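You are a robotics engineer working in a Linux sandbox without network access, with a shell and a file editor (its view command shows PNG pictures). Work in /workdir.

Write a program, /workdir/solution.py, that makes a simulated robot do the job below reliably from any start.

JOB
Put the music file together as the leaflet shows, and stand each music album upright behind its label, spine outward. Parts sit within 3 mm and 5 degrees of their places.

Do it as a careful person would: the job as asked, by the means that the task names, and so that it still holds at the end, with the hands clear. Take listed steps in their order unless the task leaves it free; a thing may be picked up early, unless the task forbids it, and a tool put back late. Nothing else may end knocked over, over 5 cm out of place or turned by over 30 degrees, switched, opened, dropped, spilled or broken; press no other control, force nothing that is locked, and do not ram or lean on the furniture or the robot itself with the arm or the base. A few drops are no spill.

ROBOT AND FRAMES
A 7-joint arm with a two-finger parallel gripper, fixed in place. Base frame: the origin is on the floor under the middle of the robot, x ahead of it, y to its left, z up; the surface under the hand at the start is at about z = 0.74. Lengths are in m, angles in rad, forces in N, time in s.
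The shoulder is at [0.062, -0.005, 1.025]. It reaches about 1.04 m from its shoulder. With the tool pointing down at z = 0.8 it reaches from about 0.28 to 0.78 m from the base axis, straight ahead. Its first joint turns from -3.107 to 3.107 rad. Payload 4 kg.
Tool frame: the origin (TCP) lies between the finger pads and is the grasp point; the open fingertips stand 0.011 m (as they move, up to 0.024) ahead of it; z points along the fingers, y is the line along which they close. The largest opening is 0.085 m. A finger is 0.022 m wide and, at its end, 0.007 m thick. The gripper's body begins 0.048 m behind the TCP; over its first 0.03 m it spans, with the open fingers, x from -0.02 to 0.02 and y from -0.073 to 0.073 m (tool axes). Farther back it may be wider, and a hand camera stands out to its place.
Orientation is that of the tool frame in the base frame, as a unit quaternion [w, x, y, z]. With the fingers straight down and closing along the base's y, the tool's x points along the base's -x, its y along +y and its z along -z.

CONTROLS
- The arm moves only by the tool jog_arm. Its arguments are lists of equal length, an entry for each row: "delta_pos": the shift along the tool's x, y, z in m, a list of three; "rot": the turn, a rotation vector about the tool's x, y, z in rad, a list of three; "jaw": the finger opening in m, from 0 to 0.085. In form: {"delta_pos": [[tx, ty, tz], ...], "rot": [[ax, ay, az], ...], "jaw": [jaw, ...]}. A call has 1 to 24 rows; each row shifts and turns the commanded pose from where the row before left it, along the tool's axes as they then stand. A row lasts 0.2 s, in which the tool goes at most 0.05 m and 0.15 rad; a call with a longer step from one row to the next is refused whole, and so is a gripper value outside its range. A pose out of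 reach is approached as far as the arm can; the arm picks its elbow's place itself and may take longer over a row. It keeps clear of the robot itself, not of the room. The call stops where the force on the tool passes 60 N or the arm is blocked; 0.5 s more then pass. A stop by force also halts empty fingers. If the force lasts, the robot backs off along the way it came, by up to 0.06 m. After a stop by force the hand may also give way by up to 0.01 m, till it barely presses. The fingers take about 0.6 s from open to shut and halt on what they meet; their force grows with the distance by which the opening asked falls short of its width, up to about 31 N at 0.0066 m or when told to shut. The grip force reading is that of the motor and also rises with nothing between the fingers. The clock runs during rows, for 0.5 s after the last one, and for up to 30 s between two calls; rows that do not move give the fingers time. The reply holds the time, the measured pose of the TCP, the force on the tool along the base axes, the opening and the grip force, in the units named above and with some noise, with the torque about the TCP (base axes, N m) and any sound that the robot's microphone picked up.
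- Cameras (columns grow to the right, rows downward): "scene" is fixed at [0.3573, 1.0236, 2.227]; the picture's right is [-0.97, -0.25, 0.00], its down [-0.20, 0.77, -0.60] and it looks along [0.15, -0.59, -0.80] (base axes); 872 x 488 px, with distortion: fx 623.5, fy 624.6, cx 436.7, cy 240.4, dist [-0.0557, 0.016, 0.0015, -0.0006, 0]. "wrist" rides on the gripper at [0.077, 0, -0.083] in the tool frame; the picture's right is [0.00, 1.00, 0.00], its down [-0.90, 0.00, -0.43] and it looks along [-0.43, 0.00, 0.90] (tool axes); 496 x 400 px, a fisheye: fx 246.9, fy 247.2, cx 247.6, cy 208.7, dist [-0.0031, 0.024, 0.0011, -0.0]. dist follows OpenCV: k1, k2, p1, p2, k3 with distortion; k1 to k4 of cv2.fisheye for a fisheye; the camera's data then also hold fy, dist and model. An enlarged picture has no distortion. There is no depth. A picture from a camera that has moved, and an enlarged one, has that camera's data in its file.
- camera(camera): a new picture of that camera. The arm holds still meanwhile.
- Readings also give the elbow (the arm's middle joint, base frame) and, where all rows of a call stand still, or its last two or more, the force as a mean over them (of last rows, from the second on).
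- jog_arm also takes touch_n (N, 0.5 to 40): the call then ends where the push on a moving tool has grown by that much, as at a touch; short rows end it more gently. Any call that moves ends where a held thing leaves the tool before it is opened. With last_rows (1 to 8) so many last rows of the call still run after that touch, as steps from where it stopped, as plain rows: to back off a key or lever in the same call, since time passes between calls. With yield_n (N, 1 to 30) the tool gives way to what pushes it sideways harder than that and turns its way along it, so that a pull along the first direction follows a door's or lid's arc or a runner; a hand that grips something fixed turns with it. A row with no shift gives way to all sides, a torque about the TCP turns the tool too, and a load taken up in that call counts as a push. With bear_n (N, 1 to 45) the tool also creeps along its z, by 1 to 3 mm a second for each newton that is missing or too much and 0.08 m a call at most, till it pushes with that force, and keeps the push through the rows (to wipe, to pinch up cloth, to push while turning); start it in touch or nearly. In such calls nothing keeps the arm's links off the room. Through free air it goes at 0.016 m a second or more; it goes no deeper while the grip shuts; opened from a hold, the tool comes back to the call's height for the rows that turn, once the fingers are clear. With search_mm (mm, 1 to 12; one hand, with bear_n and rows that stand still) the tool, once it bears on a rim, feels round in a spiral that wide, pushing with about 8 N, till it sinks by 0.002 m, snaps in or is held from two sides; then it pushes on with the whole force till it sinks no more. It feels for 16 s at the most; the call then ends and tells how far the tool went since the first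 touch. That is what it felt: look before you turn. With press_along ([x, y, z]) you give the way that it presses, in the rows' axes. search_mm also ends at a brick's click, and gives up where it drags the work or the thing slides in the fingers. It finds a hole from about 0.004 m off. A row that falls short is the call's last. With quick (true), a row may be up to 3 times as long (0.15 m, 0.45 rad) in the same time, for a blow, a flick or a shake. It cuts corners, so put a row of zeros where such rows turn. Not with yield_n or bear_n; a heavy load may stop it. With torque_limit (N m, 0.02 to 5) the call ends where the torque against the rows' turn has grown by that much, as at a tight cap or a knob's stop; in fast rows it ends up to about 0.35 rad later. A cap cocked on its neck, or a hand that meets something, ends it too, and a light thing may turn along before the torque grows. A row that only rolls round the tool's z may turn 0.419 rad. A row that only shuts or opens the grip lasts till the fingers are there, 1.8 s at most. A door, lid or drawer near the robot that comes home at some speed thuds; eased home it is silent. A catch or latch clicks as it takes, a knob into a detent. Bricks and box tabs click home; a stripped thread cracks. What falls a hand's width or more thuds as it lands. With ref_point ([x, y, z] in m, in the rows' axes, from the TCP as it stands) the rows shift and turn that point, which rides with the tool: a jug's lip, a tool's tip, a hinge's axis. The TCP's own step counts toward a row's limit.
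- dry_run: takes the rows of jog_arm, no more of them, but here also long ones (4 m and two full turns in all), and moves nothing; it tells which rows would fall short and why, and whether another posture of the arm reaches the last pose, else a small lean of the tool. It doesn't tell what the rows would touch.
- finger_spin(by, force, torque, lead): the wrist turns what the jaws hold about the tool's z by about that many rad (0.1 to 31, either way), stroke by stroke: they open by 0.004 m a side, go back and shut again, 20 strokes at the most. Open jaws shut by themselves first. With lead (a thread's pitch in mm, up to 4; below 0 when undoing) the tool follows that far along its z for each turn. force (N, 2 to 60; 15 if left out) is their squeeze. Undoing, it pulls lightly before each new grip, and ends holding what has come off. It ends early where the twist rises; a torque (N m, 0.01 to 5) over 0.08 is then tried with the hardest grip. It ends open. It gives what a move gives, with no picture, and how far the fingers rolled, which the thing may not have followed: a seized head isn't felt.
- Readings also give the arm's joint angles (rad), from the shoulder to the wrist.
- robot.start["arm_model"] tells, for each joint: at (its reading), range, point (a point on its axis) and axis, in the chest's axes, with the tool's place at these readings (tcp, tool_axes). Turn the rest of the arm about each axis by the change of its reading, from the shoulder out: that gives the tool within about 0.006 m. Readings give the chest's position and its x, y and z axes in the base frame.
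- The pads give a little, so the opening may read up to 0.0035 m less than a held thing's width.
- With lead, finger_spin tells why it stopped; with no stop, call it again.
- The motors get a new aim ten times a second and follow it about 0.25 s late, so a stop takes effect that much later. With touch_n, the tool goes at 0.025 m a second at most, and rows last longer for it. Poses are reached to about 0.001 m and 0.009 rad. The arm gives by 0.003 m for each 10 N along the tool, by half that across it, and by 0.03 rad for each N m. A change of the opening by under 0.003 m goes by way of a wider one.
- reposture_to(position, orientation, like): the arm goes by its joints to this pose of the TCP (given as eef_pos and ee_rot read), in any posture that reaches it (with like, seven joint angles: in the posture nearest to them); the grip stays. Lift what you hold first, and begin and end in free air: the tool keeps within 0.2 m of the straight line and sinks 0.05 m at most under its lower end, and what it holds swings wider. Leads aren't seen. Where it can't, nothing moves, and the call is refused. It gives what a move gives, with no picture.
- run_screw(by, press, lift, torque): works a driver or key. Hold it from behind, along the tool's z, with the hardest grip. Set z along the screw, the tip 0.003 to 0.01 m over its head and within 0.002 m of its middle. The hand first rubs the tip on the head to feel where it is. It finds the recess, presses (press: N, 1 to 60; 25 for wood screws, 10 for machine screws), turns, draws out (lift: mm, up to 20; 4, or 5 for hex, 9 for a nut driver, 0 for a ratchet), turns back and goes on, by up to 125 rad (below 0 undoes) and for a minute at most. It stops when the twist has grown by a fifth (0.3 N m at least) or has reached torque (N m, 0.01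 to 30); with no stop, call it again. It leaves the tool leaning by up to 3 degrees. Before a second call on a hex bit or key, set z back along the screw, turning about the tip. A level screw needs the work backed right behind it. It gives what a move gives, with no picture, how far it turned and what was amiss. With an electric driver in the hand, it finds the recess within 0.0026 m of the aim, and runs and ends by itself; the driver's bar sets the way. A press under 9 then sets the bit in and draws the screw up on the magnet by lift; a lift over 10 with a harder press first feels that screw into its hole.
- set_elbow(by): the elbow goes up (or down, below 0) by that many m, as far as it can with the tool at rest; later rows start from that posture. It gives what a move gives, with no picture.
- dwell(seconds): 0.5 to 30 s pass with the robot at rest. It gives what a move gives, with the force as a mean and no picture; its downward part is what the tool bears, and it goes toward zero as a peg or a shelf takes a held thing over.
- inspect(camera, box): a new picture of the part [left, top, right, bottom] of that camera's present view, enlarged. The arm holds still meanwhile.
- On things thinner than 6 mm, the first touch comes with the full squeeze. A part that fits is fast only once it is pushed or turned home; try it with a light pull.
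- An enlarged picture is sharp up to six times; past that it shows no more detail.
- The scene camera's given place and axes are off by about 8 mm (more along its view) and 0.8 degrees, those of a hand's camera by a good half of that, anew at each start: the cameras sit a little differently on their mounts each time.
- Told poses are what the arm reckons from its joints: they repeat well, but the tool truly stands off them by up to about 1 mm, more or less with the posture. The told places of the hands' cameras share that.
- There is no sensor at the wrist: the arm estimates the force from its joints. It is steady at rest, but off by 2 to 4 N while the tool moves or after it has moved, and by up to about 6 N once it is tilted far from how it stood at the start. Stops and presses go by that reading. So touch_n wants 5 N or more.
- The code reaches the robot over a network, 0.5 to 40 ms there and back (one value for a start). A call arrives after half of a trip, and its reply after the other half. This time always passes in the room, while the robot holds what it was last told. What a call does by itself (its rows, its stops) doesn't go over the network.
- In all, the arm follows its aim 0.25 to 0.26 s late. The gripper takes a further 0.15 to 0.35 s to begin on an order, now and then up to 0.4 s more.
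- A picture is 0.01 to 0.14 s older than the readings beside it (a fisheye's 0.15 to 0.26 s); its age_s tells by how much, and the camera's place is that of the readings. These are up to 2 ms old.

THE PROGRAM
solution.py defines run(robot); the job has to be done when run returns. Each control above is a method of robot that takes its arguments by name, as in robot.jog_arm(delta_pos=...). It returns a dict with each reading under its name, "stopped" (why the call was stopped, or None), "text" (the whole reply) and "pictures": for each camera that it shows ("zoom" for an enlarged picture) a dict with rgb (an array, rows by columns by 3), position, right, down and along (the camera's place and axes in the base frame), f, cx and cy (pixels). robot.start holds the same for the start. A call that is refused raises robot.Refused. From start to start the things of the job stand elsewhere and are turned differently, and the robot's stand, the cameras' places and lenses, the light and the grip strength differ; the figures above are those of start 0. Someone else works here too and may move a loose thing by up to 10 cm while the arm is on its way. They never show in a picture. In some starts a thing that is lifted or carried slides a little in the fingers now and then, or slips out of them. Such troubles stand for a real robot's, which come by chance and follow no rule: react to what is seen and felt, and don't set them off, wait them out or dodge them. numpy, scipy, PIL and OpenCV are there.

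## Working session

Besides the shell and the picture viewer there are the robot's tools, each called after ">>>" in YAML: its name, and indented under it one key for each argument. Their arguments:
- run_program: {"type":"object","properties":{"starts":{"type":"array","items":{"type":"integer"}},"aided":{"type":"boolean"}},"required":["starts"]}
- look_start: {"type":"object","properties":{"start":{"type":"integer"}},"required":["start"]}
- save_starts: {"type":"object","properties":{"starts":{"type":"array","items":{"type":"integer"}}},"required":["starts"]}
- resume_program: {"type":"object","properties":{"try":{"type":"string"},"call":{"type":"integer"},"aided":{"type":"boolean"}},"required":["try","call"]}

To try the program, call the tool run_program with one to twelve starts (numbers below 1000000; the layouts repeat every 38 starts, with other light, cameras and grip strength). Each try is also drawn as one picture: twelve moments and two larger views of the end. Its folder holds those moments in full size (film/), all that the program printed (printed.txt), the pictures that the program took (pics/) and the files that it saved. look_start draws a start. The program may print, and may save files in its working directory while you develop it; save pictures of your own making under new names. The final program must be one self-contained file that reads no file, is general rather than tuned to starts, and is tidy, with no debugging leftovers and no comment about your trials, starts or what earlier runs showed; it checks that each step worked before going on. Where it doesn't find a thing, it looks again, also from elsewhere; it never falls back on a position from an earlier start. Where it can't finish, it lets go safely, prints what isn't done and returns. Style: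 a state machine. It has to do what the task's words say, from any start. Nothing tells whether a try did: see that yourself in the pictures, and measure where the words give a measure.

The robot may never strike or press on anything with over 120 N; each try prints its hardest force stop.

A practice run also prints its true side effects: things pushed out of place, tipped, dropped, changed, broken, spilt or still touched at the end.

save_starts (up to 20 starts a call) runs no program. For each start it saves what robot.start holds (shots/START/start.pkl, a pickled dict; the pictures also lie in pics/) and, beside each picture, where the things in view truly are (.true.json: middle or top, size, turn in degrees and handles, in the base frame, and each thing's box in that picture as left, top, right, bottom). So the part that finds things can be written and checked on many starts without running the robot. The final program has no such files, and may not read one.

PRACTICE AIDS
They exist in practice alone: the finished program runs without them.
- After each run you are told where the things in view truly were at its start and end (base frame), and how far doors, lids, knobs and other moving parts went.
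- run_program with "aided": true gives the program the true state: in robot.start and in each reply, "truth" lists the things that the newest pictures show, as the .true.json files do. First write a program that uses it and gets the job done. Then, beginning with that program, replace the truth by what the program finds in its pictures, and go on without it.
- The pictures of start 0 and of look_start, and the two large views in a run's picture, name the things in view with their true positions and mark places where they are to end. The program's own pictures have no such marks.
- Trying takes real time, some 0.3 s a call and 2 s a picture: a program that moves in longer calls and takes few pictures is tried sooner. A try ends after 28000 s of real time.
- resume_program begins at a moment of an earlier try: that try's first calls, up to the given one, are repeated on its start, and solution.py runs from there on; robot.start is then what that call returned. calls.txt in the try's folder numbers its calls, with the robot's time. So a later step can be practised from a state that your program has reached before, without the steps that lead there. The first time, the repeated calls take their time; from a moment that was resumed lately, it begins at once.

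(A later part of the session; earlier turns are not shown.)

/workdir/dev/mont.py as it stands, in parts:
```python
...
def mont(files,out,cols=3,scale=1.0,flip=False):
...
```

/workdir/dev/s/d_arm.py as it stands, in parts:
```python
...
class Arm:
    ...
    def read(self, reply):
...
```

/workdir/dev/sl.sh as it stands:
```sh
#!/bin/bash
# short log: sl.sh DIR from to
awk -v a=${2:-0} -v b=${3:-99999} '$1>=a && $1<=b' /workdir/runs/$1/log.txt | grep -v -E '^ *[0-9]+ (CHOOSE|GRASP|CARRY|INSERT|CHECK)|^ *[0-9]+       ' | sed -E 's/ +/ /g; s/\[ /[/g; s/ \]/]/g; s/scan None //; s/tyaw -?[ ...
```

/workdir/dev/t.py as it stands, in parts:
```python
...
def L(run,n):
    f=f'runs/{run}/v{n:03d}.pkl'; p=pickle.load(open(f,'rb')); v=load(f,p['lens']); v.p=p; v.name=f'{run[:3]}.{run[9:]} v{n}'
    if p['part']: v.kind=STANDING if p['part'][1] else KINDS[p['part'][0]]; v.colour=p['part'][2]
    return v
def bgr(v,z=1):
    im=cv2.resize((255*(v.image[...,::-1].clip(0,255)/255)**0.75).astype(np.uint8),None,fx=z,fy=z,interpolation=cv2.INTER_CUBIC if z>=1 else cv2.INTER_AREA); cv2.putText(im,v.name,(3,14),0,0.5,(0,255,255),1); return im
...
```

>>> run_program:
  starts: [46,48,49,50,51,53,54,55,56,58,59,60]
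  aided: true

```text
start 46: the program ran to its end; ended at 761 s after 602 calls; force stops 0; side effects: none; picture: runs/019_start46/film.png
truly, at the start (base frame, m): mirror panel middle [0.585, 0.338, 0.833], turned 0.0 degrees; file divider middle [0.585, 0.299, 0.815], turned -90.0 degrees; file divider middle [0.585, 0.259, 0.815], turned -90.0 degrees; file divider middle [0.585, 0.219, 0.815], turned -90.0 degrees; file divider middle [0.585, 0.179, 0.815], turned -90.0 degrees; file label middle [0.42, 0.212, 0.784], turned -90.0 degrees; music album middle [0.555, -0.265, 0.827], turned -90.0 degrees; file label middle [0.42, 0.356, 0.784], turned -90.0 degrees; music album middle [0.555, -0.357, 0.827], turned -90.0 degrees; file label middle [0.42, 0.164, 0.784], turned -90.0 degrees; music album middle [0.555, -0.219, 0.827], turned -90.0 degrees; file label middle [0.42, 0.308, 0.784], turned -90.0 degrees; music album middle [0.555, -0.311, 0.827], turned -90.0 degrees; file label middle [0.42, 0.26, 0.784], turned -90.0 degrees; music album middle [0.555, -0.173, 0.827], turned -90.0 degrees; label strip middle [0.42, 0.26, 0.757], turned 0.0 degrees
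truly, at the end (base frame, m): mirror panel middle [0.657, 0.001, 0.839], turned 90.0 degrees; file divider middle [0.574, 0.016, 0.821], turned -90.0 degrees; file divider middle [0.575, -0.048, 0.821], turned -90.0 degrees; file divider middle [0.575, -0.016, 0.821], turned -90.0 degrees; file divider middle [0.574, 0.048, 0.821], turned -90.0 degrees; file label middle [0.489, 0.064, 0.826], turned -90.0 degrees; music album middle [0.553, -0.265, 0.827], turned -90.0 degrees; file label middle [0.489, 0.032, 0.826], turned -90.0 degrees; music album middle [0.555, -0.357, 0.827], turned -90.0 degrees; file label middle [0.463, 0.077, 0.771], turned -90.0 degrees; music album middle [0.555, -0.219, 0.827], turned -90.0 degrees; file label middle [0.489, -0.032, 0.826], turned -90.0 degrees; music album middle [0.555, -0.311, 0.827], turned -90.0 degrees; file label middle [0.489, -0.064, 0.826], turned -90.0 degrees; music album middle [0.555, -0.173, 0.827], turned -90.0 degrees; book block middle [0.555, -0.265, 0.772], turned -90.0 degrees
559 carry (purple label): the part left the fingers
566 locate (purple label): it is not where it was
589 choose (purple label): it is nowhere to be seen
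616 locate (purple label): it is not where it was
640 choose (purple label): it is nowhere to be seen
660 choose (purple label): it is nowhere to be seen
688 locate (purple label): it is not where it was
711 choose (purple label): it is nowhere to be seen
731 choose (purple label): it is nowhere to be seen
758 locate (purple label): it is not where it was
758 Not done: purple label, green album, yellow album, purple album, red album, blue album

start 48: the program ran to its end; ended at 773 s after 627 calls; force stops 0; side effects: none; picture: runs/019_start48/film.png
truly, at the start (base frame, m): mirror panel middle [0.635, 0.338, 0.833], turned 0.0 degrees; file divider middle [0.635, 0.298, 0.815], turned -90.0 degrees; file divider middle [0.635, 0.258, 0.815], turned -90.0 degrees; file divider middle [0.635, 0.218, 0.815], turned -90.0 degrees; file divider middle [0.635, 0.178, 0.815], turned -90.0 degrees; file label middle [0.47, 0.212, 0.784], turned -90.0 degrees; music album middle [0.605, -0.265, 0.827], turned -90.0 degrees; file label middle [0.47, 0.356, 0.784], turned -90.0 degrees; music album middle [0.605, -0.357, 0.827], turned -90.0 degrees; file label middle [0.47, 0.164, 0.784], turned -90.0 degrees; music album middle [0.605, -0.219, 0.827], turned -90.0 degrees; file label middle [0.47, 0.308, 0.784], turned -90.0 degrees; music album middle [0.605, -0.311, 0.827], turned -90.0 degrees; file label middle [0.47, 0.26, 0.784], turned -90.0 degrees; music album middle [0.605, -0.173, 0.827], turned -90.0 degrees; book block middle [0.605, -0.265, 0.772], turned -90.0 degrees
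truly, at the end (base frame, m): mirror panel middle [0.707, 0.001, 0.839], turned 90.0 degrees; file divider middle [0.626, 0.016, 0.821], turned -90.0 degrees; file divider middle [0.625, -0.048, 0.821], turned -90.0 degrees; file divider middle [0.626, -0.016, 0.821], turned -90.0 degrees; file divider middle [0.625, 0.048, 0.821], turned -90.0 degrees; file label middle [0.539, 0.064, 0.826], turned -90.0 degrees; music album middle [0.605, -0.265, 0.827], turned -90.0 degrees; file label middle [0.539, 0.031, 0.826], turned -90.0 degrees; music album middle [0.605, -0.357, 0.827], turned -90.0 degrees; file label middle [0.539, 0.0, 0.826], turned -90.0 degrees; music album middle [0.597, -0.219, 0.827], turned -90.0 degrees; file label middle [0.539, -0.032, 0.826], turned -90.0 degrees; music album middle [0.605, -0.311, 0.827], turned -90.0 degrees; file label middle [0.465, 0.053, 0.748], turned -90.0 degrees; music album middle [0.605, -0.173, 0.827], turned -90.0 degrees; book block middle [0.605, -0.265, 0.772], turned -90.0 degrees
177 carry (pink divider): the part left the fingers
195 grasp (pink divider): it has slid too far in the fingers
510 carry (blue label): the part left the fingers
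518 locate (blue label): it is not where it was
616 choose (blue label): it is nowhere to be seen
635 choose (blue label): it is nowhere to be seen
662 locate (blue label): it is not where it was
686 choose (blue label): it is nowhere to be seen
703 choose (blue label): it is nowhere to be seen
730 locate (blue label): it is not where it was
754 choose (blue label): it is nowhere to be seen
773 choose (blue label): it is nowhere to be seen
773 Not done: blue label, green album, yellow album, purple album, red album, blue album

start 49: the program ran to its end; ended at 1112 s after 746 calls; force stops 0; side effects: none; picture: runs/019_start49/film.png
truly, at the start (base frame, m): mirror panel middle [0.585, 0.438, 0.833], turned 0.0 degrees; file divider middle [0.585, 0.399, 0.815], turned -90.0 degrees; file divider middle [0.585, 0.359, 0.815], turned -90.0 degrees; file divider middle [0.585, 0.319, 0.815], turned -90.0 degrees; file divider middle [0.585, 0.279, 0.815], turned -90.0 degrees; file label middle [0.42, 0.312, 0.784], turned -90.0 degrees; music album middle [0.555, -0.165, 0.827], turned -90.0 degrees; file label middle [0.42, 0.456, 0.784], turned -90.0 degrees; music album middle [0.555, -0.257, 0.827], turned -90.0 degrees; file label middle [0.42, 0.264, 0.784], turned -90.0 degrees; music album middle [0.555, -0.119, 0.827], turned -90.0 degrees; file label middle [0.42, 0.408, 0.784], turned -90.0 degrees; music album middle [0.555, -0.211, 0.827], turned -90.0 degrees; file label middle [0.42, 0.36, 0.784], turned -90.0 degrees; music album middle [0.555, -0.073, 0.827], turned -90.0 degrees; label strip middle [0.42, 0.36, 0.757], turned 0.0 degrees
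truly, at the end (base frame, m): mirror panel middle [0.657, 0.101, 0.839], turned 90.0 degrees; file divider middle [0.576, 0.149, 0.821], turned -90.0 degrees; file divider middle [0.577, 0.052, 0.821], turned -90.0 degrees; file divider middle [0.576, 0.085, 0.821], turned -90.0 degrees; file divider middle [0.576, 0.116, 0.821], turned -90.0 degrees; file label middle [0.489, 0.164, 0.826], turned -90.0 degrees; music album middle [0.576, 0.164, 0.864], turned -90.0 degrees; file label middle [0.49, 0.132, 0.826], turned -90.0 degrees; music album middle [0.575, 0.133, 0.864], turned -90.0 degrees; file label middle [0.489, 0.1, 0.826], turned -90.0 degrees; music album middle [0.576, 0.1, 0.864], turned -90.0 degrees; file label middle [0.489, 0.068, 0.826], turned -90.0 degrees; music album middle [0.575, 0.069, 0.864], turned -90.0 degrees; file label middle [0.49, 0.036, 0.826], turned -90.0 degrees; music album middle [0.574, 0.037, 0.864], turned -90.0 degrees; music file middle [0.574, 0.101, 0.818], turned -90.0 degrees
1110 The music file is complete.

start 50: the program ran to its end; ended at 376 s after 256 calls; force stops 0; side effects: none; picture: runs/019_start50/film.png
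truly, at the start (base frame, m): mirror panel middle [0.685, 0.338, 0.833], turned 0.0 degrees; file divider middle [0.685, 0.299, 0.815], turned -90.0 degrees; file divider middle [0.685, 0.259, 0.815], turned -90.0 degrees; file divider middle [0.685, 0.219, 0.815], turned -90.0 degrees; file divider middle [0.685, 0.179, 0.815], turned -90.0 degrees; file label middle [0.52, 0.212, 0.784], turned -90.0 degrees; music album middle [0.655, -0.265, 0.827], turned -90.0 degrees; file label middle [0.52, 0.356, 0.784], turned -90.0 degrees; music album middle [0.655, -0.357, 0.827], turned -90.0 degrees; file label middle [0.52, 0.164, 0.784], turned -90.0 degrees; music album middle [0.655, -0.219, 0.827], turned -90.0 degrees; file label middle [0.52, 0.308, 0.784], turned -90.0 degrees; music album middle [0.655, -0.311, 0.827], turned -90.0 degrees; file label middle [0.52, 0.26, 0.784], turned -90.0 degrees; music album middle [0.655, -0.173, 0.827], turned -90.0 degrees; label strip middle [0.52, 0.26, 0.757], turned 0.0 degrees
truly, at the end (base frame, m): mirror panel middle [0.685, 0.339, 0.833], turned 1.0 degrees; file divider middle [0.685, 0.299, 0.815], turned -89.0 degrees; file divider middle [0.685, 0.259, 0.815], turned -89.0 degrees; file divider middle [0.685, 0.219, 0.815], turned -89.0 degrees; file divider middle [0.686, 0.179, 0.815], turned -89.0 degrees; file label middle [0.52, 0.212, 0.784], turned -90.0 degrees; music album middle [0.655, -0.265, 0.827], turned -90.0 degrees; file label middle [0.52, 0.356, 0.784], turned -90.0 degrees; music album middle [0.655, -0.357, 0.827], turned -90.0 degrees; file label middle [0.52, 0.164, 0.784], turned -90.0 degrees; music album middle [0.655, -0.219, 0.827], turned -90.0 degrees; file label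 middle [0.52, 0.308, 0.784], turned -90.0 degrees; music album middle [0.655, -0.311, 0.827], turned -90.0 degrees; file label middle [0.52, 0.26, 0.784], turned -90.0 degrees; music album middle [0.655, -0.173, 0.827], turned -90.0 degrees; panel block middle [0.685, 0.259, 0.762], turned -89.0 degrees
150 insert (copper mirror panel): stopped in row 2: the force on the tool changed by as much as was asked; the commanded pose now lies on the row's line, as far along as the tool got
178 insert (copper mirror panel): stopped in row 2: the force on the tool changed by as much as was asked; the commanded pose now lies on the row's line, as far along as the tool got
206 insert (copper mirror panel): stopped in row 2: the force on the tool changed by as much as was asked; the commanded pose now lies on the row's line, as far along as the tool got
222 put_back (copper mirror panel): it does not go all the way down
225 put_back (copper mirror panel): the arm fell short
253 put_back (copper mirror panel): it does not go into its slot
282 put_back (copper mirror panel): it does not go into its slot
312 put_back (copper mirror panel): it does not go into its slot
342 put_back (copper mirror panel): it does not go into its slot
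372 put_back (copper mirror panel): it does not go into its slot
372 Not done: copper mirror panel, pink divider, pink divider, pink divider, pink divider, green label, yellow label, purple label, red label, blue label, green album, yellow album, purple album, red album, blue album

start 51: the program ran to its end; ended at 1167 s after 782 calls; force stops 0; side effects: none; picture: runs/019_start51/film.png
truly, at the start (base frame, m): mirror panel middle [0.585, 0.388, 0.833], turned 0.0 degrees; file divider middle [0.585, 0.348, 0.815], turned -90.0 degrees; file divider middle [0.585, 0.308, 0.815], turned -90.0 degrees; file divider middle [0.585, 0.268, 0.815], turned -90.0 degrees; file divider middle [0.585, 0.228, 0.815], turned -90.0 degrees; file label middle [0.42, 0.262, 0.784], turned -90.0 degrees; music album middle [0.555, -0.215, 0.827], turned -90.0 degrees; file label middle [0.42, 0.406, 0.784], turned -90.0 degrees; music album middle [0.555, -0.307, 0.827], turned -90.0 degrees; file label middle [0.42, 0.214, 0.784], turned -90.0 degrees; music album middle [0.555, -0.169, 0.827], turned -90.0 degrees; file label middle [0.42, 0.358, 0.784], turned -90.0 degrees; music album middle [0.555, -0.261, 0.827], turned -90.0 degrees; file label middle [0.42, 0.31, 0.784], turned -90.0 degrees; music album middle [0.555, -0.123, 0.827], turned -90.0 degrees; label strip middle [0.42, 0.31, 0.757], turned 0.0 degrees
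truly, at the end (base frame, m): mirror panel middle [0.657, 0.049, 0.839], turned 90.0 degrees; file divider middle [0.574, 0.065, 0.821], turned -90.0 degrees; file divider middle [0.575, 0.002, 0.821], turned -90.0 degrees; file divider middle [0.575, 0.034, 0.821], turned -90.0 degrees; file divider middle [0.575, 0.098, 0.821], turned -90.0 degrees; file label middle [0.489, 0.114, 0.826], turned -91.0 degrees; music album middle [0.574, 0.112, 0.864], turned -90.0 degrees; file label middle [0.489, 0.082, 0.826], turned -90.0 degrees; music album middle [0.575, 0.08, 0.864], turned -90.0 degrees; file label middle [0.489, 0.05, 0.826], turned -90.0 degrees; music album middle [0.574, 0.05, 0.864], turned -90.0 degrees; file label middle [0.489, 0.018, 0.826], turned -90.0 degrees; music album middle [0.576, 0.016, 0.864], turned -90.0 degrees; file label middle [0.489, -0.015, 0.826], turned -91.0 degrees; music album middle [0.574, -0.015, 0.864], turned -90.0 degrees; music file middle [0.574, 0.05, 0.818], turned -90.0 degrees
544 check (green label): it does not sit in its place
1165 The music file is complete.

start 53: the program ran to its end; ended at 849 s after 671 calls; force stops 0; side effects: none; picture: runs/019_start53/film.png
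truly, at the start (base frame, m): mirror panel middle [0.585, 0.388, 0.833], turned 0.0 degrees; file divider middle [0.585, 0.348, 0.815], turned -90.0 degrees; file divider middle [0.585, 0.308, 0.815], turned -90.0 degrees; file divider middle [0.585, 0.268, 0.815], turned -90.0 degrees; file divider middle [0.585, 0.228, 0.815], turned -90.0 degrees; file label middle [0.42, 0.262, 0.784], turned -90.0 degrees; music album middle [0.555, -0.215, 0.827], turned -90.0 degrees; file label middle [0.42, 0.406, 0.784], turned -90.0 degrees; music album middle [0.555, -0.307, 0.827], turned -90.0 degrees; file label middle [0.42, 0.214, 0.784], turned -90.0 degrees; music album middle [0.555, -0.169, 0.827], turned -90.0 degrees; file label middle [0.42, 0.358, 0.784], turned -90.0 degrees; music album middle [0.555, -0.261, 0.827], turned -90.0 degrees; file label middle [0.42, 0.31, 0.784], turned -90.0 degrees; music album middle [0.555, -0.123, 0.827], turned -90.0 degrees; label strip middle [0.42, 0.31, 0.757], turned 0.0 degrees
truly, at the end (base frame, m): mirror panel middle [0.657, 0.051, 0.839], turned 90.0 degrees; file divider middle [0.575, 0.067, 0.821], turned -90.0 degrees; file divider middle [0.576, 0.003, 0.821], turned -90.0 degrees; file divider middle [0.575, 0.099, 0.821], turned -90.0 degrees; file divider middle [0.576, 0.035, 0.821], turned -90.0 degrees; file label middle [0.489, 0.114, 0.826], turned -90.0 degrees; music album middle [0.555, -0.215, 0.827], turned -90.0 degrees; file label middle [0.489, 0.082, 0.826], turned -90.0 degrees; music album middle [0.555, -0.307, 0.827], turned -90.0 degrees; file label middle [0.489, 0.05, 0.826], turned -89.0 degrees; music album middle [0.552, -0.169, 0.827], turned -90.0 degrees; file label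 middle [0.489, 0.018, 0.826], turned -90.0 degrees; music album middle [0.555, -0.261, 0.827], turned -90.0 degrees; file label middle [0.469, 0.063, 0.775], turned -90.0 degrees; music album middle [0.555, -0.123, 0.827], turned -90.0 degrees; book block middle [0.555, -0.215, 0.772], turned -90.0 degrees
212 insert (pink divider): it does not go into its slot
360 grasp (pink divider): it has slid too far in the fingers
568 carry (blue label): the part left the fingers
577 locate (blue label): it is not where it was
677 choose (blue label): it is nowhere to be seen
697 choose (blue label): it is nowhere to be seen
724 locate (blue label): it is not where it was
748 choose (blue label): it is nowhere to be seen
767 choose (blue label): it is nowhere to be seen
794 locate (blue label): it is not where it was
826 locate (blue label): it is not where it was
849 choose (blue label): it is nowhere to be seen
849 Not done: blue label, green album, yellow album, purple album, red album, blue album

start 54: the program ran to its end; ended at 1117 s after 746 calls; force stops 0; side effects: none; picture: runs/019_start54/film.png
truly, at the start (base frame, m): mirror panel middle [0.585, 0.388, 0.833], turned 0.0 degrees; file divider middle [0.585, 0.348, 0.815], turned -90.0 degrees; file divider middle [0.585, 0.308, 0.815], turned -90.0 degrees; file divider middle [0.585, 0.268, 0.815], turned -90.0 degrees; file divider middle [0.585, 0.228, 0.815], turned -90.0 degrees; file label middle [0.42, 0.262, 0.784], turned -90.0 degrees; music album middle [0.555, -0.215, 0.827], turned -90.0 degrees; file label middle [0.42, 0.406, 0.784], turned -90.0 degrees; music album middle [0.555, -0.307, 0.827], turned -90.0 degrees; file label middle [0.42, 0.214, 0.784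], turned -90.0 degrees; music album middle [0.555, -0.169, 0.827], turned -90.0 degrees; file label middle [0.42, 0.358, 0.784], turned -90.0 degrees; music album middle [0.555, -0.261, 0.827], turned -90.0 degrees; file label middle [0.42, 0.31, 0.784], turned -90.0 degrees; music album middle [0.555, -0.123, 0.827], turned -90.0 degrees; label strip middle [0.42, 0.31, 0.757], turned 0.0 degrees
truly, at the end (base frame, m): mirror panel middle [0.657, 0.049, 0.839], turned 90.0 degrees; file divider middle [0.575, 0.098, 0.821], turned -90.0 degrees; file divider middle [0.575, 0.002, 0.821], turned -90.0 degrees; file divider middle [0.576, 0.033, 0.821], turned -90.0 degrees; file divider middle [0.575, 0.065, 0.821], turned -90.0 degrees; file label middle [0.489, 0.114, 0.826], turned -90.0 degrees; music album middle [0.576, 0.113, 0.864], turned -90.0 degrees; file label middle [0.489, 0.082, 0.826], turned -90.0 degrees; music album middle [0.574, 0.08, 0.864], turned -90.0 degrees; file label middle [0.489, 0.05, 0.826], turned -90.0 degrees; music album middle [0.575, 0.05, 0.864], turned -90.0 degrees; file label middle [0.489, 0.017, 0.826], turned -90.0 degrees; music album middle [0.576, 0.017, 0.864], turned -90.0 degrees; file label middle [0.489, -0.015, 0.826], turned -90.0 degrees; music album middle [0.576, -0.015, 0.864], turned -90.0 degrees; music file middle [0.574, 0.05, 0.818], turned -90.0 degrees
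1115 The music file is complete.

start 55: the program ran to its end; ended at 804 s after 581 calls; force stops 0; side effects: none; picture: runs/019_start55/film.png
truly, at the start (base frame, m): mirror panel middle [0.535, 0.288, 0.833], turned 0.0 degrees; file divider middle [0.535, 0.248, 0.815], turned -90.0 degrees; file divider middle [0.535, 0.208, 0.815], turned -90.0 degrees; file divider middle [0.535, 0.168, 0.815], turned -90.0 degrees; file divider middle [0.535, 0.128, 0.815], turned -90.0 degrees; file label middle [0.37, 0.162, 0.784], turned -90.0 degrees; music album middle [0.505, -0.315, 0.827], turned -90.0 degrees; file label middle [0.37, 0.306, 0.784], turned -90.0 degrees; music album middle [0.505, -0.407, 0.827], turned -90.0 degrees; file label middle [0.37, 0.114, 0.784], turned -90.0 degrees; music album middle [0.505, -0.269, 0.827], turned -90.0 degrees; file label middle [0.37, 0.258, 0.784], turned -90.0 degrees; music album middle [0.505, -0.361, 0.827], turned -90.0 degrees; file label middle [0.37, 0.21, 0.784], turned -90.0 degrees; music album middle [0.505, -0.223, 0.827], turned -90.0 degrees; label strip middle [0.37, 0.21, 0.757], turned 0.0 degrees
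truly, at the end (base frame, m): mirror panel middle [0.607, -0.052, 0.839], turned -90.0 degrees; file divider middle [0.525, -0.003, 0.821], turned -91.0 degrees; file divider middle [0.525, -0.099, 0.821], turned -90.0 degrees; file divider middle [0.525, -0.035, 0.821], turned -91.0 degrees; file divider middle [0.526, -0.067, 0.821], turned -90.0 degrees; file label middle [0.44, 0.014, 0.826], turned -90.0 degrees; music album middle [0.505, -0.315, 0.827], turned -90.0 degrees; file label middle [0.44, -0.018, 0.826], turned -90.0 degrees; music album middle [0.525, -0.019, 0.864], turned -91.0 degrees; file label middle [0.439, -0.05, 0.826], turned -90.0 degrees; music album middle [0.505, -0.269, 0.827], turned -90.0 degrees; file label middle [0.439, -0.082, 0.826], turned -90.0 degrees; music album middle [0.525, -0.083, 0.864], turned -91.0 degrees; file label middle [0.438, -0.114, 0.826], turned -91.0 degrees; music album middle [0.505, -0.223, 0.827], turned -90.0 degrees; music file middle [0.524, -0.051, 0.818], turned -90.0 degrees
790 check (red album): the arm fell short
792 withdraw (red album): the arm fell short
793 withdraw (red album): the arm fell short
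795 withdraw (red album): the arm fell short
796 withdraw (red album): the arm fell short
798 withdraw (red album): the arm fell short
799 withdraw (red album): the arm fell short
800 withdraw (red album): the arm fell short
802 withdraw (red album): the arm fell short
803 withdraw (red album): the arm fell short
803 Not done: green album, purple album, red album, blue album
804 finish (red album): the arm fell short

start 56: the program ran to its end; ended at 1091 s after 746 calls; force stops 0; side effects: none; picture: runs/019_start56/film.png
truly, at the start (base frame, m): mirror panel middle [0.685, 0.288, 0.833], turned 0.0 degrees; file divider middle [0.685, 0.248, 0.815], turned -90.0 degrees; file divider middle [0.685, 0.208, 0.815], turned -90.0 degrees; file divider middle [0.685, 0.168, 0.815], turned -90.0 degrees; file divider middle [0.685, 0.128, 0.815], turned -90.0 degrees; file label middle [0.52, 0.162, 0.784], turned -90.0 degrees; music album middle [0.655, -0.315, 0.827], turned -90.0 degrees; file label middle [0.52, 0.306, 0.784], turned -90.0 degrees; music album middle [0.655, -0.407, 0.827], turned -90.0 degrees; file label middle [0.52, 0.114, 0.784], turned -90.0 degrees; music album middle [0.655, -0.269, 0.827], turned -90.0 degrees; file label middle [0.52, 0.258, 0.784], turned -90.0 degrees; music album middle [0.655, -0.361, 0.827], turned -90.0 degrees; file label middle [0.52, 0.21, 0.784], turned -90.0 degrees; music album middle [0.655, -0.223, 0.827], turned -90.0 degrees; music file middle [0.674, -0.05, 0.818], turned -90.0 degrees
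truly, at the end (base frame, m): mirror panel middle [0.756, -0.05, 0.839], turned -90.0 degrees; file divider middle [0.674, -0.002, 0.821], turned -90.0 degrees; file divider middle [0.674, -0.098, 0.821], turned -90.0 degrees; file divider middle [0.674, -0.034, 0.821], turned -90.0 degrees; file divider middle [0.675, -0.066, 0.821], turned -90.0 degrees; file label middle [0.589, 0.014, 0.826], turned -89.0 degrees; music album middle [0.675, 0.013, 0.864], turned -90.0 degrees; file label middle [0.588, -0.019, 0.826], turned -90.0 degrees; music album middle [0.674, -0.019, 0.864], turned -90.0 degrees; file label middle [0.589, -0.05, 0.826], turned -90.0 degrees; music album middle [0.675, -0.05, 0.864], turned -90.0 degrees; file label middle [0.589, -0.083, 0.826], turned -91.0 degrees; music album middle [0.674, -0.084, 0.864], turned -90.0 degrees; file label middle [0.589, -0.114, 0.826], turned -90.0 degrees; music album middle [0.675, -0.115, 0.864], turned -91.0 degrees; music file middle [0.674, -0.05, 0.818], turned -90.0 degrees
1089 The music file is complete.

start 58: the program ran to its end; ended at 749 s after 614 calls; force stops 0; side effects: none; picture: runs/019_start58/film.png
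truly, at the start (base frame, m): mirror panel middle [0.685, 0.288, 0.833], turned 0.0 degrees; file divider middle [0.685, 0.248, 0.815], turned -90.0 degrees; file divider middle [0.685, 0.208, 0.815], turned -90.0 degrees; file divider middle [0.685, 0.168, 0.815], turned -90.0 degrees; file divider middle [0.685, 0.128, 0.815], turned -90.0 degrees; file label middle [0.52, 0.162, 0.784], turned -90.0 degrees; music album middle [0.655, -0.315, 0.827], turned -90.0 degrees; file label middle [0.52, 0.306, 0.784], turned -90.0 degrees; music album middle [0.655, -0.407, 0.827], turned -90.0 degrees; file label middle [0.52, 0.114, 0.784], turned -90.0 degrees; music album middle [0.655, -0.269, 0.827], turned -90.0 degrees; file label middle [0.52, 0.258, 0.784], turned -90.0 degrees; music album middle [0.655, -0.361, 0.827], turned -90.0 degrees; file label middle [0.52, 0.21, 0.784], turned -90.0 degrees; music album middle [0.655, -0.223, 0.827], turned -90.0 degrees; label strip middle [0.52, 0.21, 0.757], turned 0.0 degrees
truly, at the end (base frame, m): mirror panel middle [0.757, -0.05, 0.839], turned -90.0 degrees; file divider middle [0.675, -0.066, 0.821], turned -90.0 degrees; file divider middle [0.675, -0.099, 0.821], turned -90.0 degrees; file divider middle [0.674, -0.035, 0.821], turned -90.0 degrees; file divider middle [0.675, -0.002, 0.821], turned -90.0 degrees; file label middle [0.589, 0.014, 0.826], turned -90.0 degrees; music album middle [0.655, -0.315, 0.827], turned -90.0 degrees; file label middle [0.589, -0.018, 0.826], turned -90.0 degrees; music album middle [0.655, -0.407, 0.827], turned -90.0 degrees; file label middle [0.564, 0.019, 0.772], turned -90.0 degrees; music album middle [0.655, -0.269, 0.827], turned -90.0 degrees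; file label middle [0.589, -0.083, 0.826], turned -90.0 degrees; music album middle [0.655, -0.361, 0.827], turned -90.0 degrees; file label middle [0.589, -0.114, 0.826], turned -90.0 degrees; music album middle [0.655, -0.223, 0.827], turned -90.0 degrees; book block middle [0.655, -0.315, 0.772], turned -90.0 degrees
121 grasp (copper mirror panel): it has slid too far in the fingers
588 carry (purple label): the part left the fingers
595 locate (purple label): it is not where it was
617 choose (purple label): it is nowhere to be seen
635 choose (purple label): it is nowhere to be seen
654 choose (purple label): it is nowhere to be seen
674 choose (purple label): it is nowhere to be seen
691 choose (purple label): it is nowhere to be seen
710 choose (purple label): it is nowhere to be seen
730 choose (purple label): it is nowhere to be seen
749 choose (purple label): it is nowhere to be seen
749 Not done: purple label, green album, yellow album, purple album, red album, blue album

start 59: the program ran to its end; ended at 1141 s after 755 calls; force stops 0; side effects: none; picture: runs/019_start59/film.png
truly, at the start (base frame, m): mirror panel middle [0.585, 0.388, 0.833], turned 0.0 degrees; file divider middle [0.585, 0.349, 0.815], turned -90.0 degrees; file divider middle [0.585, 0.309, 0.815], turned -90.0 degrees; file divider middle [0.585, 0.269, 0.815], turned -90.0 degrees; file divider middle [0.585, 0.229, 0.815], turned -90.0 degrees; file label middle [0.42, 0.262, 0.784], turned -90.0 degrees; music album middle [0.555, -0.215, 0.827], turned -90.0 degrees; file label middle [0.42, 0.406, 0.784], turned -90.0 degrees; music album middle [0.555, -0.307, 0.827], turned -90.0 degrees; file label middle [0.42, 0.214, 0.784], turned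 -90.0 degrees; music album middle [0.555, -0.169, 0.827], turned -90.0 degrees; file label middle [0.42, 0.358, 0.784], turned -90.0 degrees; music album middle [0.555, -0.261, 0.827], turned -90.0 degrees; file label middle [0.42, 0.31, 0.784], turned -90.0 degrees; music album middle [0.555, -0.123, 0.827], turned -90.0 degrees; label strip middle [0.42, 0.31, 0.757], turned 0.0 degrees
truly, at the end (base frame, m): mirror panel middle [0.656, 0.05, 0.839], turned 90.0 degrees; file divider middle [0.574, 0.067, 0.821], turned -90.0 degrees; file divider middle [0.575, 0.002, 0.821], turned -90.0 degrees; file divider middle [0.574, 0.098, 0.821], turned -90.0 degrees; file divider middle [0.575, 0.034, 0.821], turned -90.0 degrees; file label middle [0.489, 0.115, 0.826], turned -90.0 degrees; music album middle [0.576, 0.113, 0.864], turned -90.0 degrees; file label middle [0.489, 0.082, 0.826], turned -90.0 degrees; music album middle [0.575, 0.081, 0.864], turned -90.0 degrees; file label middle [0.488, 0.05, 0.826], turned -90.0 degrees; music album middle [0.575, 0.049, 0.864], turned -90.0 degrees; file label middle [0.489, 0.018, 0.826], turned -90.0 degrees; music album middle [0.575, 0.018, 0.864], turned -90.0 degrees; file label middle [0.488, -0.014, 0.826], turned -90.0 degrees; music album middle [0.575, -0.014, 0.864], turned -90.0 degrees; music file middle [0.574, 0.05, 0.818], turned -90.0 degrees
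1139 The music file is complete.

start 60: the program ran to its end; ended at 1154 s after 779 calls; force stops 0; side effects: none; picture: runs/019_start60/film.png
truly, at the start (base frame, m): mirror panel middle [0.685, 0.388, 0.833], turned 0.0 degrees; file divider middle [0.685, 0.348, 0.815], turned -90.0 degrees; file divider middle [0.685, 0.308, 0.815], turned -90.0 degrees; file divider middle [0.685, 0.268, 0.815], turned -90.0 degrees; file divider middle [0.685, 0.228, 0.815], turned -90.0 degrees; file label middle [0.52, 0.262, 0.784], turned -90.0 degrees; music album middle [0.655, -0.215, 0.827], turned -90.0 degrees; file label middle [0.52, 0.406, 0.784], turned -90.0 degrees; music album middle [0.655, -0.307, 0.827], turned -90.0 degrees; file label middle [0.52, 0.214, 0.784], turned -90.0 degrees; music album middle [0.655, -0.169, 0.827], turned -90.0 degrees; file label middle [0.52, 0.358, 0.784], turned -90.0 degrees; music album middle [0.655, -0.261, 0.827], turned -90.0 degrees; file label middle [0.52, 0.31, 0.784], turned -90.0 degrees; music album middle [0.655, -0.123, 0.827], turned -90.0 degrees; label strip middle [0.52, 0.31, 0.757], turned 0.0 degrees
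truly, at the end (base frame, m): mirror panel middle [0.757, 0.049, 0.839], turned 90.0 degrees; file divider middle [0.675, 0.033, 0.821], turned -90.0 degrees; file divider middle [0.676, 0.002, 0.821], turned -90.0 degrees; file divider middle [0.676, 0.097, 0.821], turned -90.0 degrees; file divider middle [0.676, 0.066, 0.821], turned -90.0 degrees; file label middle [0.589, 0.114, 0.826], turned -90.0 degrees; music album middle [0.676, 0.112, 0.864], turned -90.0 degrees; file label middle [0.589, 0.082, 0.826], turned -90.0 degrees; music album middle [0.675, 0.081, 0.864], turned -90.0 degrees; file label middle [0.589, 0.049, 0.826], turned -90.0 degrees; music album middle [0.677, 0.049, 0.864], turned -90.0 degrees; file label middle [0.589, 0.017, 0.826], turned -90.0 degrees; music album middle [0.675, 0.018, 0.864], turned -90.0 degrees; file label middle [0.589, -0.015, 0.826], turned -90.0 degrees; music album middle [0.676, -0.015, 0.864], turned -90.0 degrees; music file middle [0.674, 0.05, 0.818], turned -90.0 degrees
1085 carry (blue album): the file does not show
1087 carry (blue album): the file does not show
1090 carry (blue album): the file does not show
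1152 The music file is complete.
```

```bash
cd /workdir; for a in "46 540 560" "48 494 511" "53 552 569" "58 572 589" "48 160 200"; do set -- $a; echo "== $1"; awk -v a=$2 -v b=$3 '$1>=a && $1<=b' runs/019_start$1/log.txt | sed -E 's/ +/ /g' | cut -c1-170; done
```

```text
== 46
 540 file v106 scan None fit [0.77] [573. -0.3 746.6 0. ] err [-1. -0.3 -0.9] tyaw -90.0 tilt 0
 540 verify green label v106 scan 0.18 fit [0.93] [ 0.6 0. 0.7 0. 0. -0.2] True err [-1. 0.3 0.3] tyaw -90.0 tilt 0
 540 CHOOSE green label [ 0.6 -0. 0.3 2.3 0.2 0.5 -0.4] 
 540 LOCATE purple label [ 0.6 -0. 0.3 2.3 0.2 0.5 -0.4] 
 548 measure v107 scan 0.82 fit [1.0] [419.2 163.2 753.1 89.6] err [ 0.2 -0.8 0.1] tyaw -90.0 tilt 0
 550 measure v108 scan 0.4 fit [1.0] [420. 163.6 753.1 90.2] err [ 1. -0.4 0.1] tyaw -90.0 tilt 0
 550 GRASP purple label [ 0.4 0.5 -0. 2. 0. 0.7 1.1] 
 555 sag v109 [-0.83, 0.63]
 555 hold v109 scan None fit [0.33] grip [-0.5 0. 57.4] err [-0. -0.9 0.7] tyaw -90.0 tilt 0
 555 CARRY purple label [ 0.4 0.5 -0.1 2. 0. 0.7 1.1] 
 559 SOUND heard: thud
 559 STOP jog_arm stopped in row 7: the held thing left the tool F [-0.6, -0.2, 0.1]
 559 PRINT carry (purple label): the part left the fingers
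 559 REACT v109 scan None fit None -> WITHDRAW
 559 WITHDRAW purple label [-0. 0.4 0. 1.9 -0. 0.9 1.6] 
== 48
 498 measure v97 scan 0.81 fit [1.0] [470.2 260.4 753.2 89.8] err [0.2 0.4 0.2] tyaw -90.0 tilt 0
 500 measure v98 scan 0.48 fit [1.0] [470.7 260. 753.2 90.2] err [ 0.7 -0. 0.2] tyaw -90.0 tilt 0
 500 GRASP blue label [ 0.5 0.6 -0. 1.6 0. 0.9 1. ] 
 505 sag v99 [-0.21, 0.66]
 505 hold v99 scan None fit [0.33] grip [-0.2 -0. 58. ] err [-0.3 0.2 0.2] tyaw -90.0 tilt 0
 505 CARRY blue label [ 0.5 0.7 -0. 1.7 0. 0.8 1. ] 
 510 SOUND heard: thud
 510 STOP jog_arm stopped in row 12: the held thing left the tool F [0.4, -1.1, -0.4]
 510 PRINT carry (blue label): the part left the fingers
 510 REACT v99 scan None fit None -> WITHDRAW
 510 WITHDRAW blue label [-0.1 0.5 0. 1.7 -0. 1. 1.7] 
== 53
 556 measure v108 scan 0.85 fit [1.0] [420.3 310.4 751.8 89.9] err [ 0.3 0.4 -1.2] tyaw -90.0 tilt 0
 558 measure v109 scan 0.57 fit [1.0] [420.1 310.4 751.8 89.8] err [ 0.1 0.4 -1.2] tyaw -90.0 tilt 0
 558 GRASP blue label [ 0.7 0.6 -0. 1.7 0. 0.8 0.8] 
 563 sag v110 [-0.9, 0.67]
 563 hold v110 scan None fit [0.58] grip [-0.1 0. 57.4] err [ 0.1 -0.4 -0.6] tyaw -90.0 tilt 0
 563 CARRY blue label [ 0.7 0.6 -0. 1.7 0. 0.8 0.8] 
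 568 SOUND heard: thud
 568 STOP jog_arm stopped in row 12: the held thing left the tool F [2.9, 0.2, 0.7]
 568 PRINT carry (blue label): the part left the fingers
 568 REACT v110 scan None fit None -> WITHDRAW
 568 WITHDRAW blue label [-0. 0.4 0. 1.9 -0. 0.9 1.6] 
== 58
 577 measure v115 scan 0.77 fit [1.0] [518.2 113.5 752.9 90. ] err [ 0.2 -0.5 -0.1] tyaw -90.0 tilt 0
 579 measure v116 scan 0.47 fit [1.0] [518.1 114.2 752.9 90. ] err [ 0.1 0.2 -0.1] tyaw -90.0 tilt 0
 579 GRASP purple label [ 0.2 0.6 -0. 1.7 0. 0.8 1.3] 
 584 sag v117 [0.0, 0.69]
 584 hold v117 scan None fit [0.67] grip [-0. -0. 57.7] err [ 0.1 0.3 -0.8] tyaw -90.0 tilt 0
 584 CARRY purple label [ 0.2 0.6 -0. 1.7 0. 0.8 1.3] 
 588 SOUND heard: thud
 588 STOP jog_arm stopped in row 7: the held thing left the tool F [-0.9, -0.7, 1.4]
 588 PRINT carry (purple label): the part left the fingers
 588 REACT v117 scan None fit None -> WITHDRAW
 588 WITHDRAW purple label [-0.1 0.6 0. 1.5 -0. 1. 1.7] 
== 48
 161 file v30 scan None fit [0.69] [623.3 0.3 746.9 0. ] err [-0.7 0.3 -0.6] tyaw -90.0 tilt 0
 161 verify copper mirror panel v30 scan 0.4 fit [0.77] [ 0.9 -0.5 -1. 0. -0.1 0.1] True err [-0.4 0.1 -1.1] tyaw 90.0 tilt 0
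 161 CHOOSE copper mirror panel [ 0. 0.4 0. 1.6 0. 0.9 -0. ] 
 161 LOCATE pink divider [ 0. 0.4 0. 1.6 0. 0.9 -0. ] 
 166 measure v31 scan 0.65 fit [1.0] [635.1 299.7 753.2 -0.2] err [0.1 0.7 0.7] tyaw -90.0 tilt 0
 168 measure v32 scan 0.57 fit [0.96] [636.6 299.5 753.2 -0.2] err [1.6 0.5 0.7] tyaw -90.0 tilt 0
 168 GRASP pink divider [ 0.6 0.7 0. 1.3 0.2 0.8 -0.7] 
 172 sag v33 [4.8, 0.35]
 174 sag v34 [-0.01, 0.4]
 174 hold v34 scan None fit [0.86] grip [ 6.9 -0.1 112.6] err [-0.1 0.6 0.1] tyaw -90.0 tilt 0
 174 CARRY pink divider [ 0.6 0.7 0. 1.3 0.2 0.8 -0.7] 
 177 SOUND heard: thud
 177 PRINT carry (pink divider): the part left the fingers
 177 REACT v34 scan None fit None -> WITHDRAW
 177 WITHDRAW pink divider [ 0.6 0.6 0. 1. 0.2 1.2 -0.6] 
 180 LOCATE pink divider [ 0.6 0.6 0. 0.8 0.2 1.4 -0.6] 
 182 measure v35 scan 0.59 fit [0.84] [633.8 295.9 753.2 -0.9] err [-0.2 -1.1 0.7] tyaw -90.0 tilt 2
 184 measure v36 scan 0.57 fit [0.8] [635.2 296. 753.2 -0.6] err [ 1.2 -1. 0.7] tyaw -90.0 tilt 2
 184 GRASP pink divider [ 0.6 0.7 0. 1.3 0.2 0.8 -0.7] 
 188 sag v37 [5.4, 0.32]
 190 sag v38 [21.19, 0.44]
 190 hold v38 scan None fit [1.0] grip [ 6.9 -0.1 133.4] err [ 0.2 -0.9 -0.7] tyaw -91.0 tilt 1
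 194 STOP jog_arm stopped in row 12: the force on the tool changed by as much as was asked F [-0.6, -0.5, 0.7]
 194 lower -0.3 F [-0.6 -0.5 0.7]
 195 PRINT grasp (pink divider): it has slid too far in the fingers
 195 REACT v38 scan None fit None -> WITHDRAW
 195 WITHDRAW pink divider [ 0.6 0.8 0.1 1.3 0.2 0.8 -0.7] 
 198 LOCATE pink divider [ 0.6 0.7 0. 1.2 0.2 0.9 -0.7] 
```

```bash
cd /workdir; dev/sl.sh 019_start50 110 230; echo; dev/sl.sh 019_start55 765 793; tail -15 runs/019_start55/calls.txt | cut -c1-200
```

```text
 110 measure v21 scan 0.4 fit [0.91] [685.3 336.3 752.2 -0.3] err [0.3 -1.7 -0.8] tilt 1
 111 measure v22 scan 0.38 fit [0.64] [685.3 335.3 752.2 1.2] err [0.3 -2.7 -0.8] tilt 1
116 [6.2,0.39] 118 [-0.42,0.46]  hold v24 fit [0.95] grip [0.8 0.2 128.2] err [-0.4 0.1 -0.] tilt 0
 124 file v25 fit [0.94] [673.4 0.7 746.1 0.] err [-0.6 0.7 -1.4] tilt 0
124 [8.0,0.74]  hold v26 fit [1.0] grip [0.8 0.2 136.2] err [0.7 -1. -1.8] tilt 1
 126 file v27 fit [1.0] [674. 0.1 746.8 -0.] err [0. 0.1 -0.7] tilt 0
126 [0.0,0.7]  hold v28 fit [0.94] grip [0.8 0.3 136.2] err [1. -1.2 -2.1] tilt 6
 135 feel 142 -0.8 -0.7 -0.7 0.0 -0.9 -0.7 0.2
 145 feel 133 0.9 1.0 0.6 0.3 0.3 0.8 1.7
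 150 STOP jog_arm stopped in row 2: the force on the tool changed by as much as was asked F [2.2, 1.0, -4.1]
 150 PRINT insert (copper mirror panel): stopped in row 2: the force on the tool changed by as much as was asked; the commanded pose now lies on the row's line, as far along as the tool got
 150 REACT v28 fit None -> CARRY
 152 file v29 fit [0.96] [673.9 0.2 746.7 0.1] err [-0.1 0.2 -0.8] tilt 0
152 [-0.6,0.76]  hold v30 fit [1.0] grip [0.8 0.2 135.6] err [-0.3 -0.9 -3.6] tilt 1
 154 file v31 fit [0.93] [673.8 0.5 746.4 0.1] err [-0.2 0.5 -1.1] tilt 0
154 [0.2,0.69]  hold v32 fit [0.89] grip [0.8 0.2 135.8] err [-0.6 -0.7 -3.7] tilt 7
 163 feel 142 -0.8 -1.0 -1.0 0.1 0.5 -0.4 -1.2
 174 feel 133 -0.8 -0.8 -0.9 -0.2 -0.0 0.2 0.5
 178 STOP jog_arm stopped in row 2: the force on the tool changed by as much as was asked F [2.2, -0.9, -2.6]
 178 PRINT insert (copper mirror panel): stopped in row 2: the force on the tool changed by as much as was asked; the commanded pose now lies on the row's line, as far along as the tool got
 178 REACT v32 fit None -> CARRY
 181 file v33 fit [0.95] [673.4 -0. 746.8 -0.1] err [-0.6 -0. -0.7] tilt 0
181 [-0.6,0.76]  hold v34 fit [0.94] grip [0.8 0.1 135.2] err [-0.4 -1.4 -2.] tilt 1
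 182 file v35 fit [1.0] [673.7 -0.1 746.2 -0.1] err [-0.3 -0.1 -1.3] tilt 0
182 [-0.0,0.71]  hold v36 fit [0.83] grip [0.8 0.2 135.2] err [-0. -1.1 -2.4] tilt 7
 192 feel 142 0.1 -1.0 -0.8 -0.9 -0.6 -1.6 -0.7
 202 feel 133 -1.1 -0.5 -1.6 -0.6 -0.6 -0.5 0.8
 206 STOP jog_arm stopped in row 2: the force on the tool changed by as much as was asked F [2.0, 0.0, -3.8]
 206 PRINT insert (copper mirror panel): stopped in row 2: the force on the tool changed by as much as was asked; the commanded pose now lies on the row's line, as far along as the tool got
 206 REACT v36 fit None -> PUT_BACK
 206 PUT_BACK copper mirror panel [-0.2 1.1 -0.4 0.3 0.1 1.7 1.6] 
211 [9.2,0.61]  hold v37 fit [0.9] grip [0.7 0.1 144.4] err [-0.7 -0.5 -7.] tilt 1
 221 feel 36 0.4 0.1 -0.1 0.7 0.5 0.9 3.8
 222 lower 21.0 F [2.9 0.4 11.]
222 [-1.6,0.5]  hold v38 fit [1.0] grip [0.7 0.1 143.] err [0.2 0.1 -3.4] tilt 0
 222 PRINT put_back (copper mirror panel): it does not go all the way down
 222 REACT v38 fit None -> PUT_BACK
 222 PUT_BACK copper mirror panel [0.6 0.9 0. 0.9 0.1 1.1 -0.6] 
 225 PRINT put_back (copper mirror panel): the arm fell short
 225 REACT v38 fit None -> PUT_BACK
 225 PUT_BACK copper mirror panel [0.6 0.9 0. 0.5 0.1 1.6 -0.5] 
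227 [-0.4,0.62]  hold v39 fit [0.95] grip [0.7 0. 142.6] err [0.3 0.4 -2.4] tilt 0

766 [0.6,0.65]  hold v131 fit [1.0] grip [0.4 0.2 201.3] err [0.1 -1. -0.] tilt 0
 772 file v132 fit [0.83] [523.3 -52. 748.3 -0.5] err [-0.7 -1. 0.8] tilt 0
772 [0.54,0.52]  hold v133 fit [1.0] grip [0.4 0.2 201.8] err [0.5 -1.1 -0.4] tilt 0
 784 STOP jog_arm stopped in row 13: the force on the tool changed by as much as was asked F [0.0, -0.4, -3.2]
 784 lower -2.3 F [0. -0.4 -3.2]
 790 PRINT check (red album): the arm fell short
 790 REACT v134 fit None -> WITHDRAW
 790 WITHDRAW red album [-0.5 -0.2 0.2 2.2 -0.6 0.7 1.1] 
 792 PRINT withdraw (red album): the arm fell short
 792 REACT v134 fit None -> WITHDRAW
 792 WITHDRAW red album [-0.5 -0.2 0.2 2.2 -0.6 0.7 1.1] 
 793 PRINT withdraw (red album): the arm fell short
 793 REACT v134 fit None -> WITHDRAW
 793 WITHDRAW red album [-0.5 -0.2 0.2 2.2 -0.6 0.7 1.1] 
567 793.8 s jog_arm
568 794.6 s jog_arm
569 795.3 s jog_arm
570 796.0 s jog_arm
571 796.7 s jog_arm
572 797.5 s jog_arm
573 798.2 s jog_arm
574 798.9 s jog_arm
575 799.6 s jog_arm
576 800.4 s jog_arm
577 801.1 s jog_arm
578 801.8 s jog_arm
579 802.5 s jog_arm
580 803.3 s jog_arm
581 804.0 s jog_arm
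```

```bash
cd /workdir; cat > /tmp/v.py <<'EOF'
exec(open('/workdir/dev/t.py').read())
ims=[]
for s,ns in ((46,(109,110,115)),(48,(99,100,105)),(53,(110,111,116)),(58,(117,118,123))):
    for n in ns:
        v=L(f'019_start{s}',n); im=bgr(v); ims.append(cv2.resize(im,(400,400),interpolation=cv2.INTER_AREA))
mont(ims,'pics/a.png',3)
EOF
python3 /tmp/v.py; for s in 46 48 53 58; do grep -E "END file label" runs/019_start$s/log.txt | grep -v 0.826; done; sed -n '/^38[0-9] /p' runs/019_start46/calls.txt | head -3; ls runs/019_start46/film
```

```text
  761 END file label [0.463, 0.077, 0.771] -90.0 41
  773 END file label [0.465, 0.053, 0.748] -90.0 90
  849 END file label [0.469, 0.063, 0.775] -90.0 27
  749 END file label [0.564, 0.019, 0.772] -90.0 37
380 506.8 s reposture_to
381 508.3 s jog_arm
382 508.3 s inspect
00_0s.png
01_31s.png
02_74s.png
03_115s.png
04_146s.png
05_185s.png
06_256s.png
07_315s.png
08_391s.png
09_483s.png
10_660s.png
11_761s.png
```

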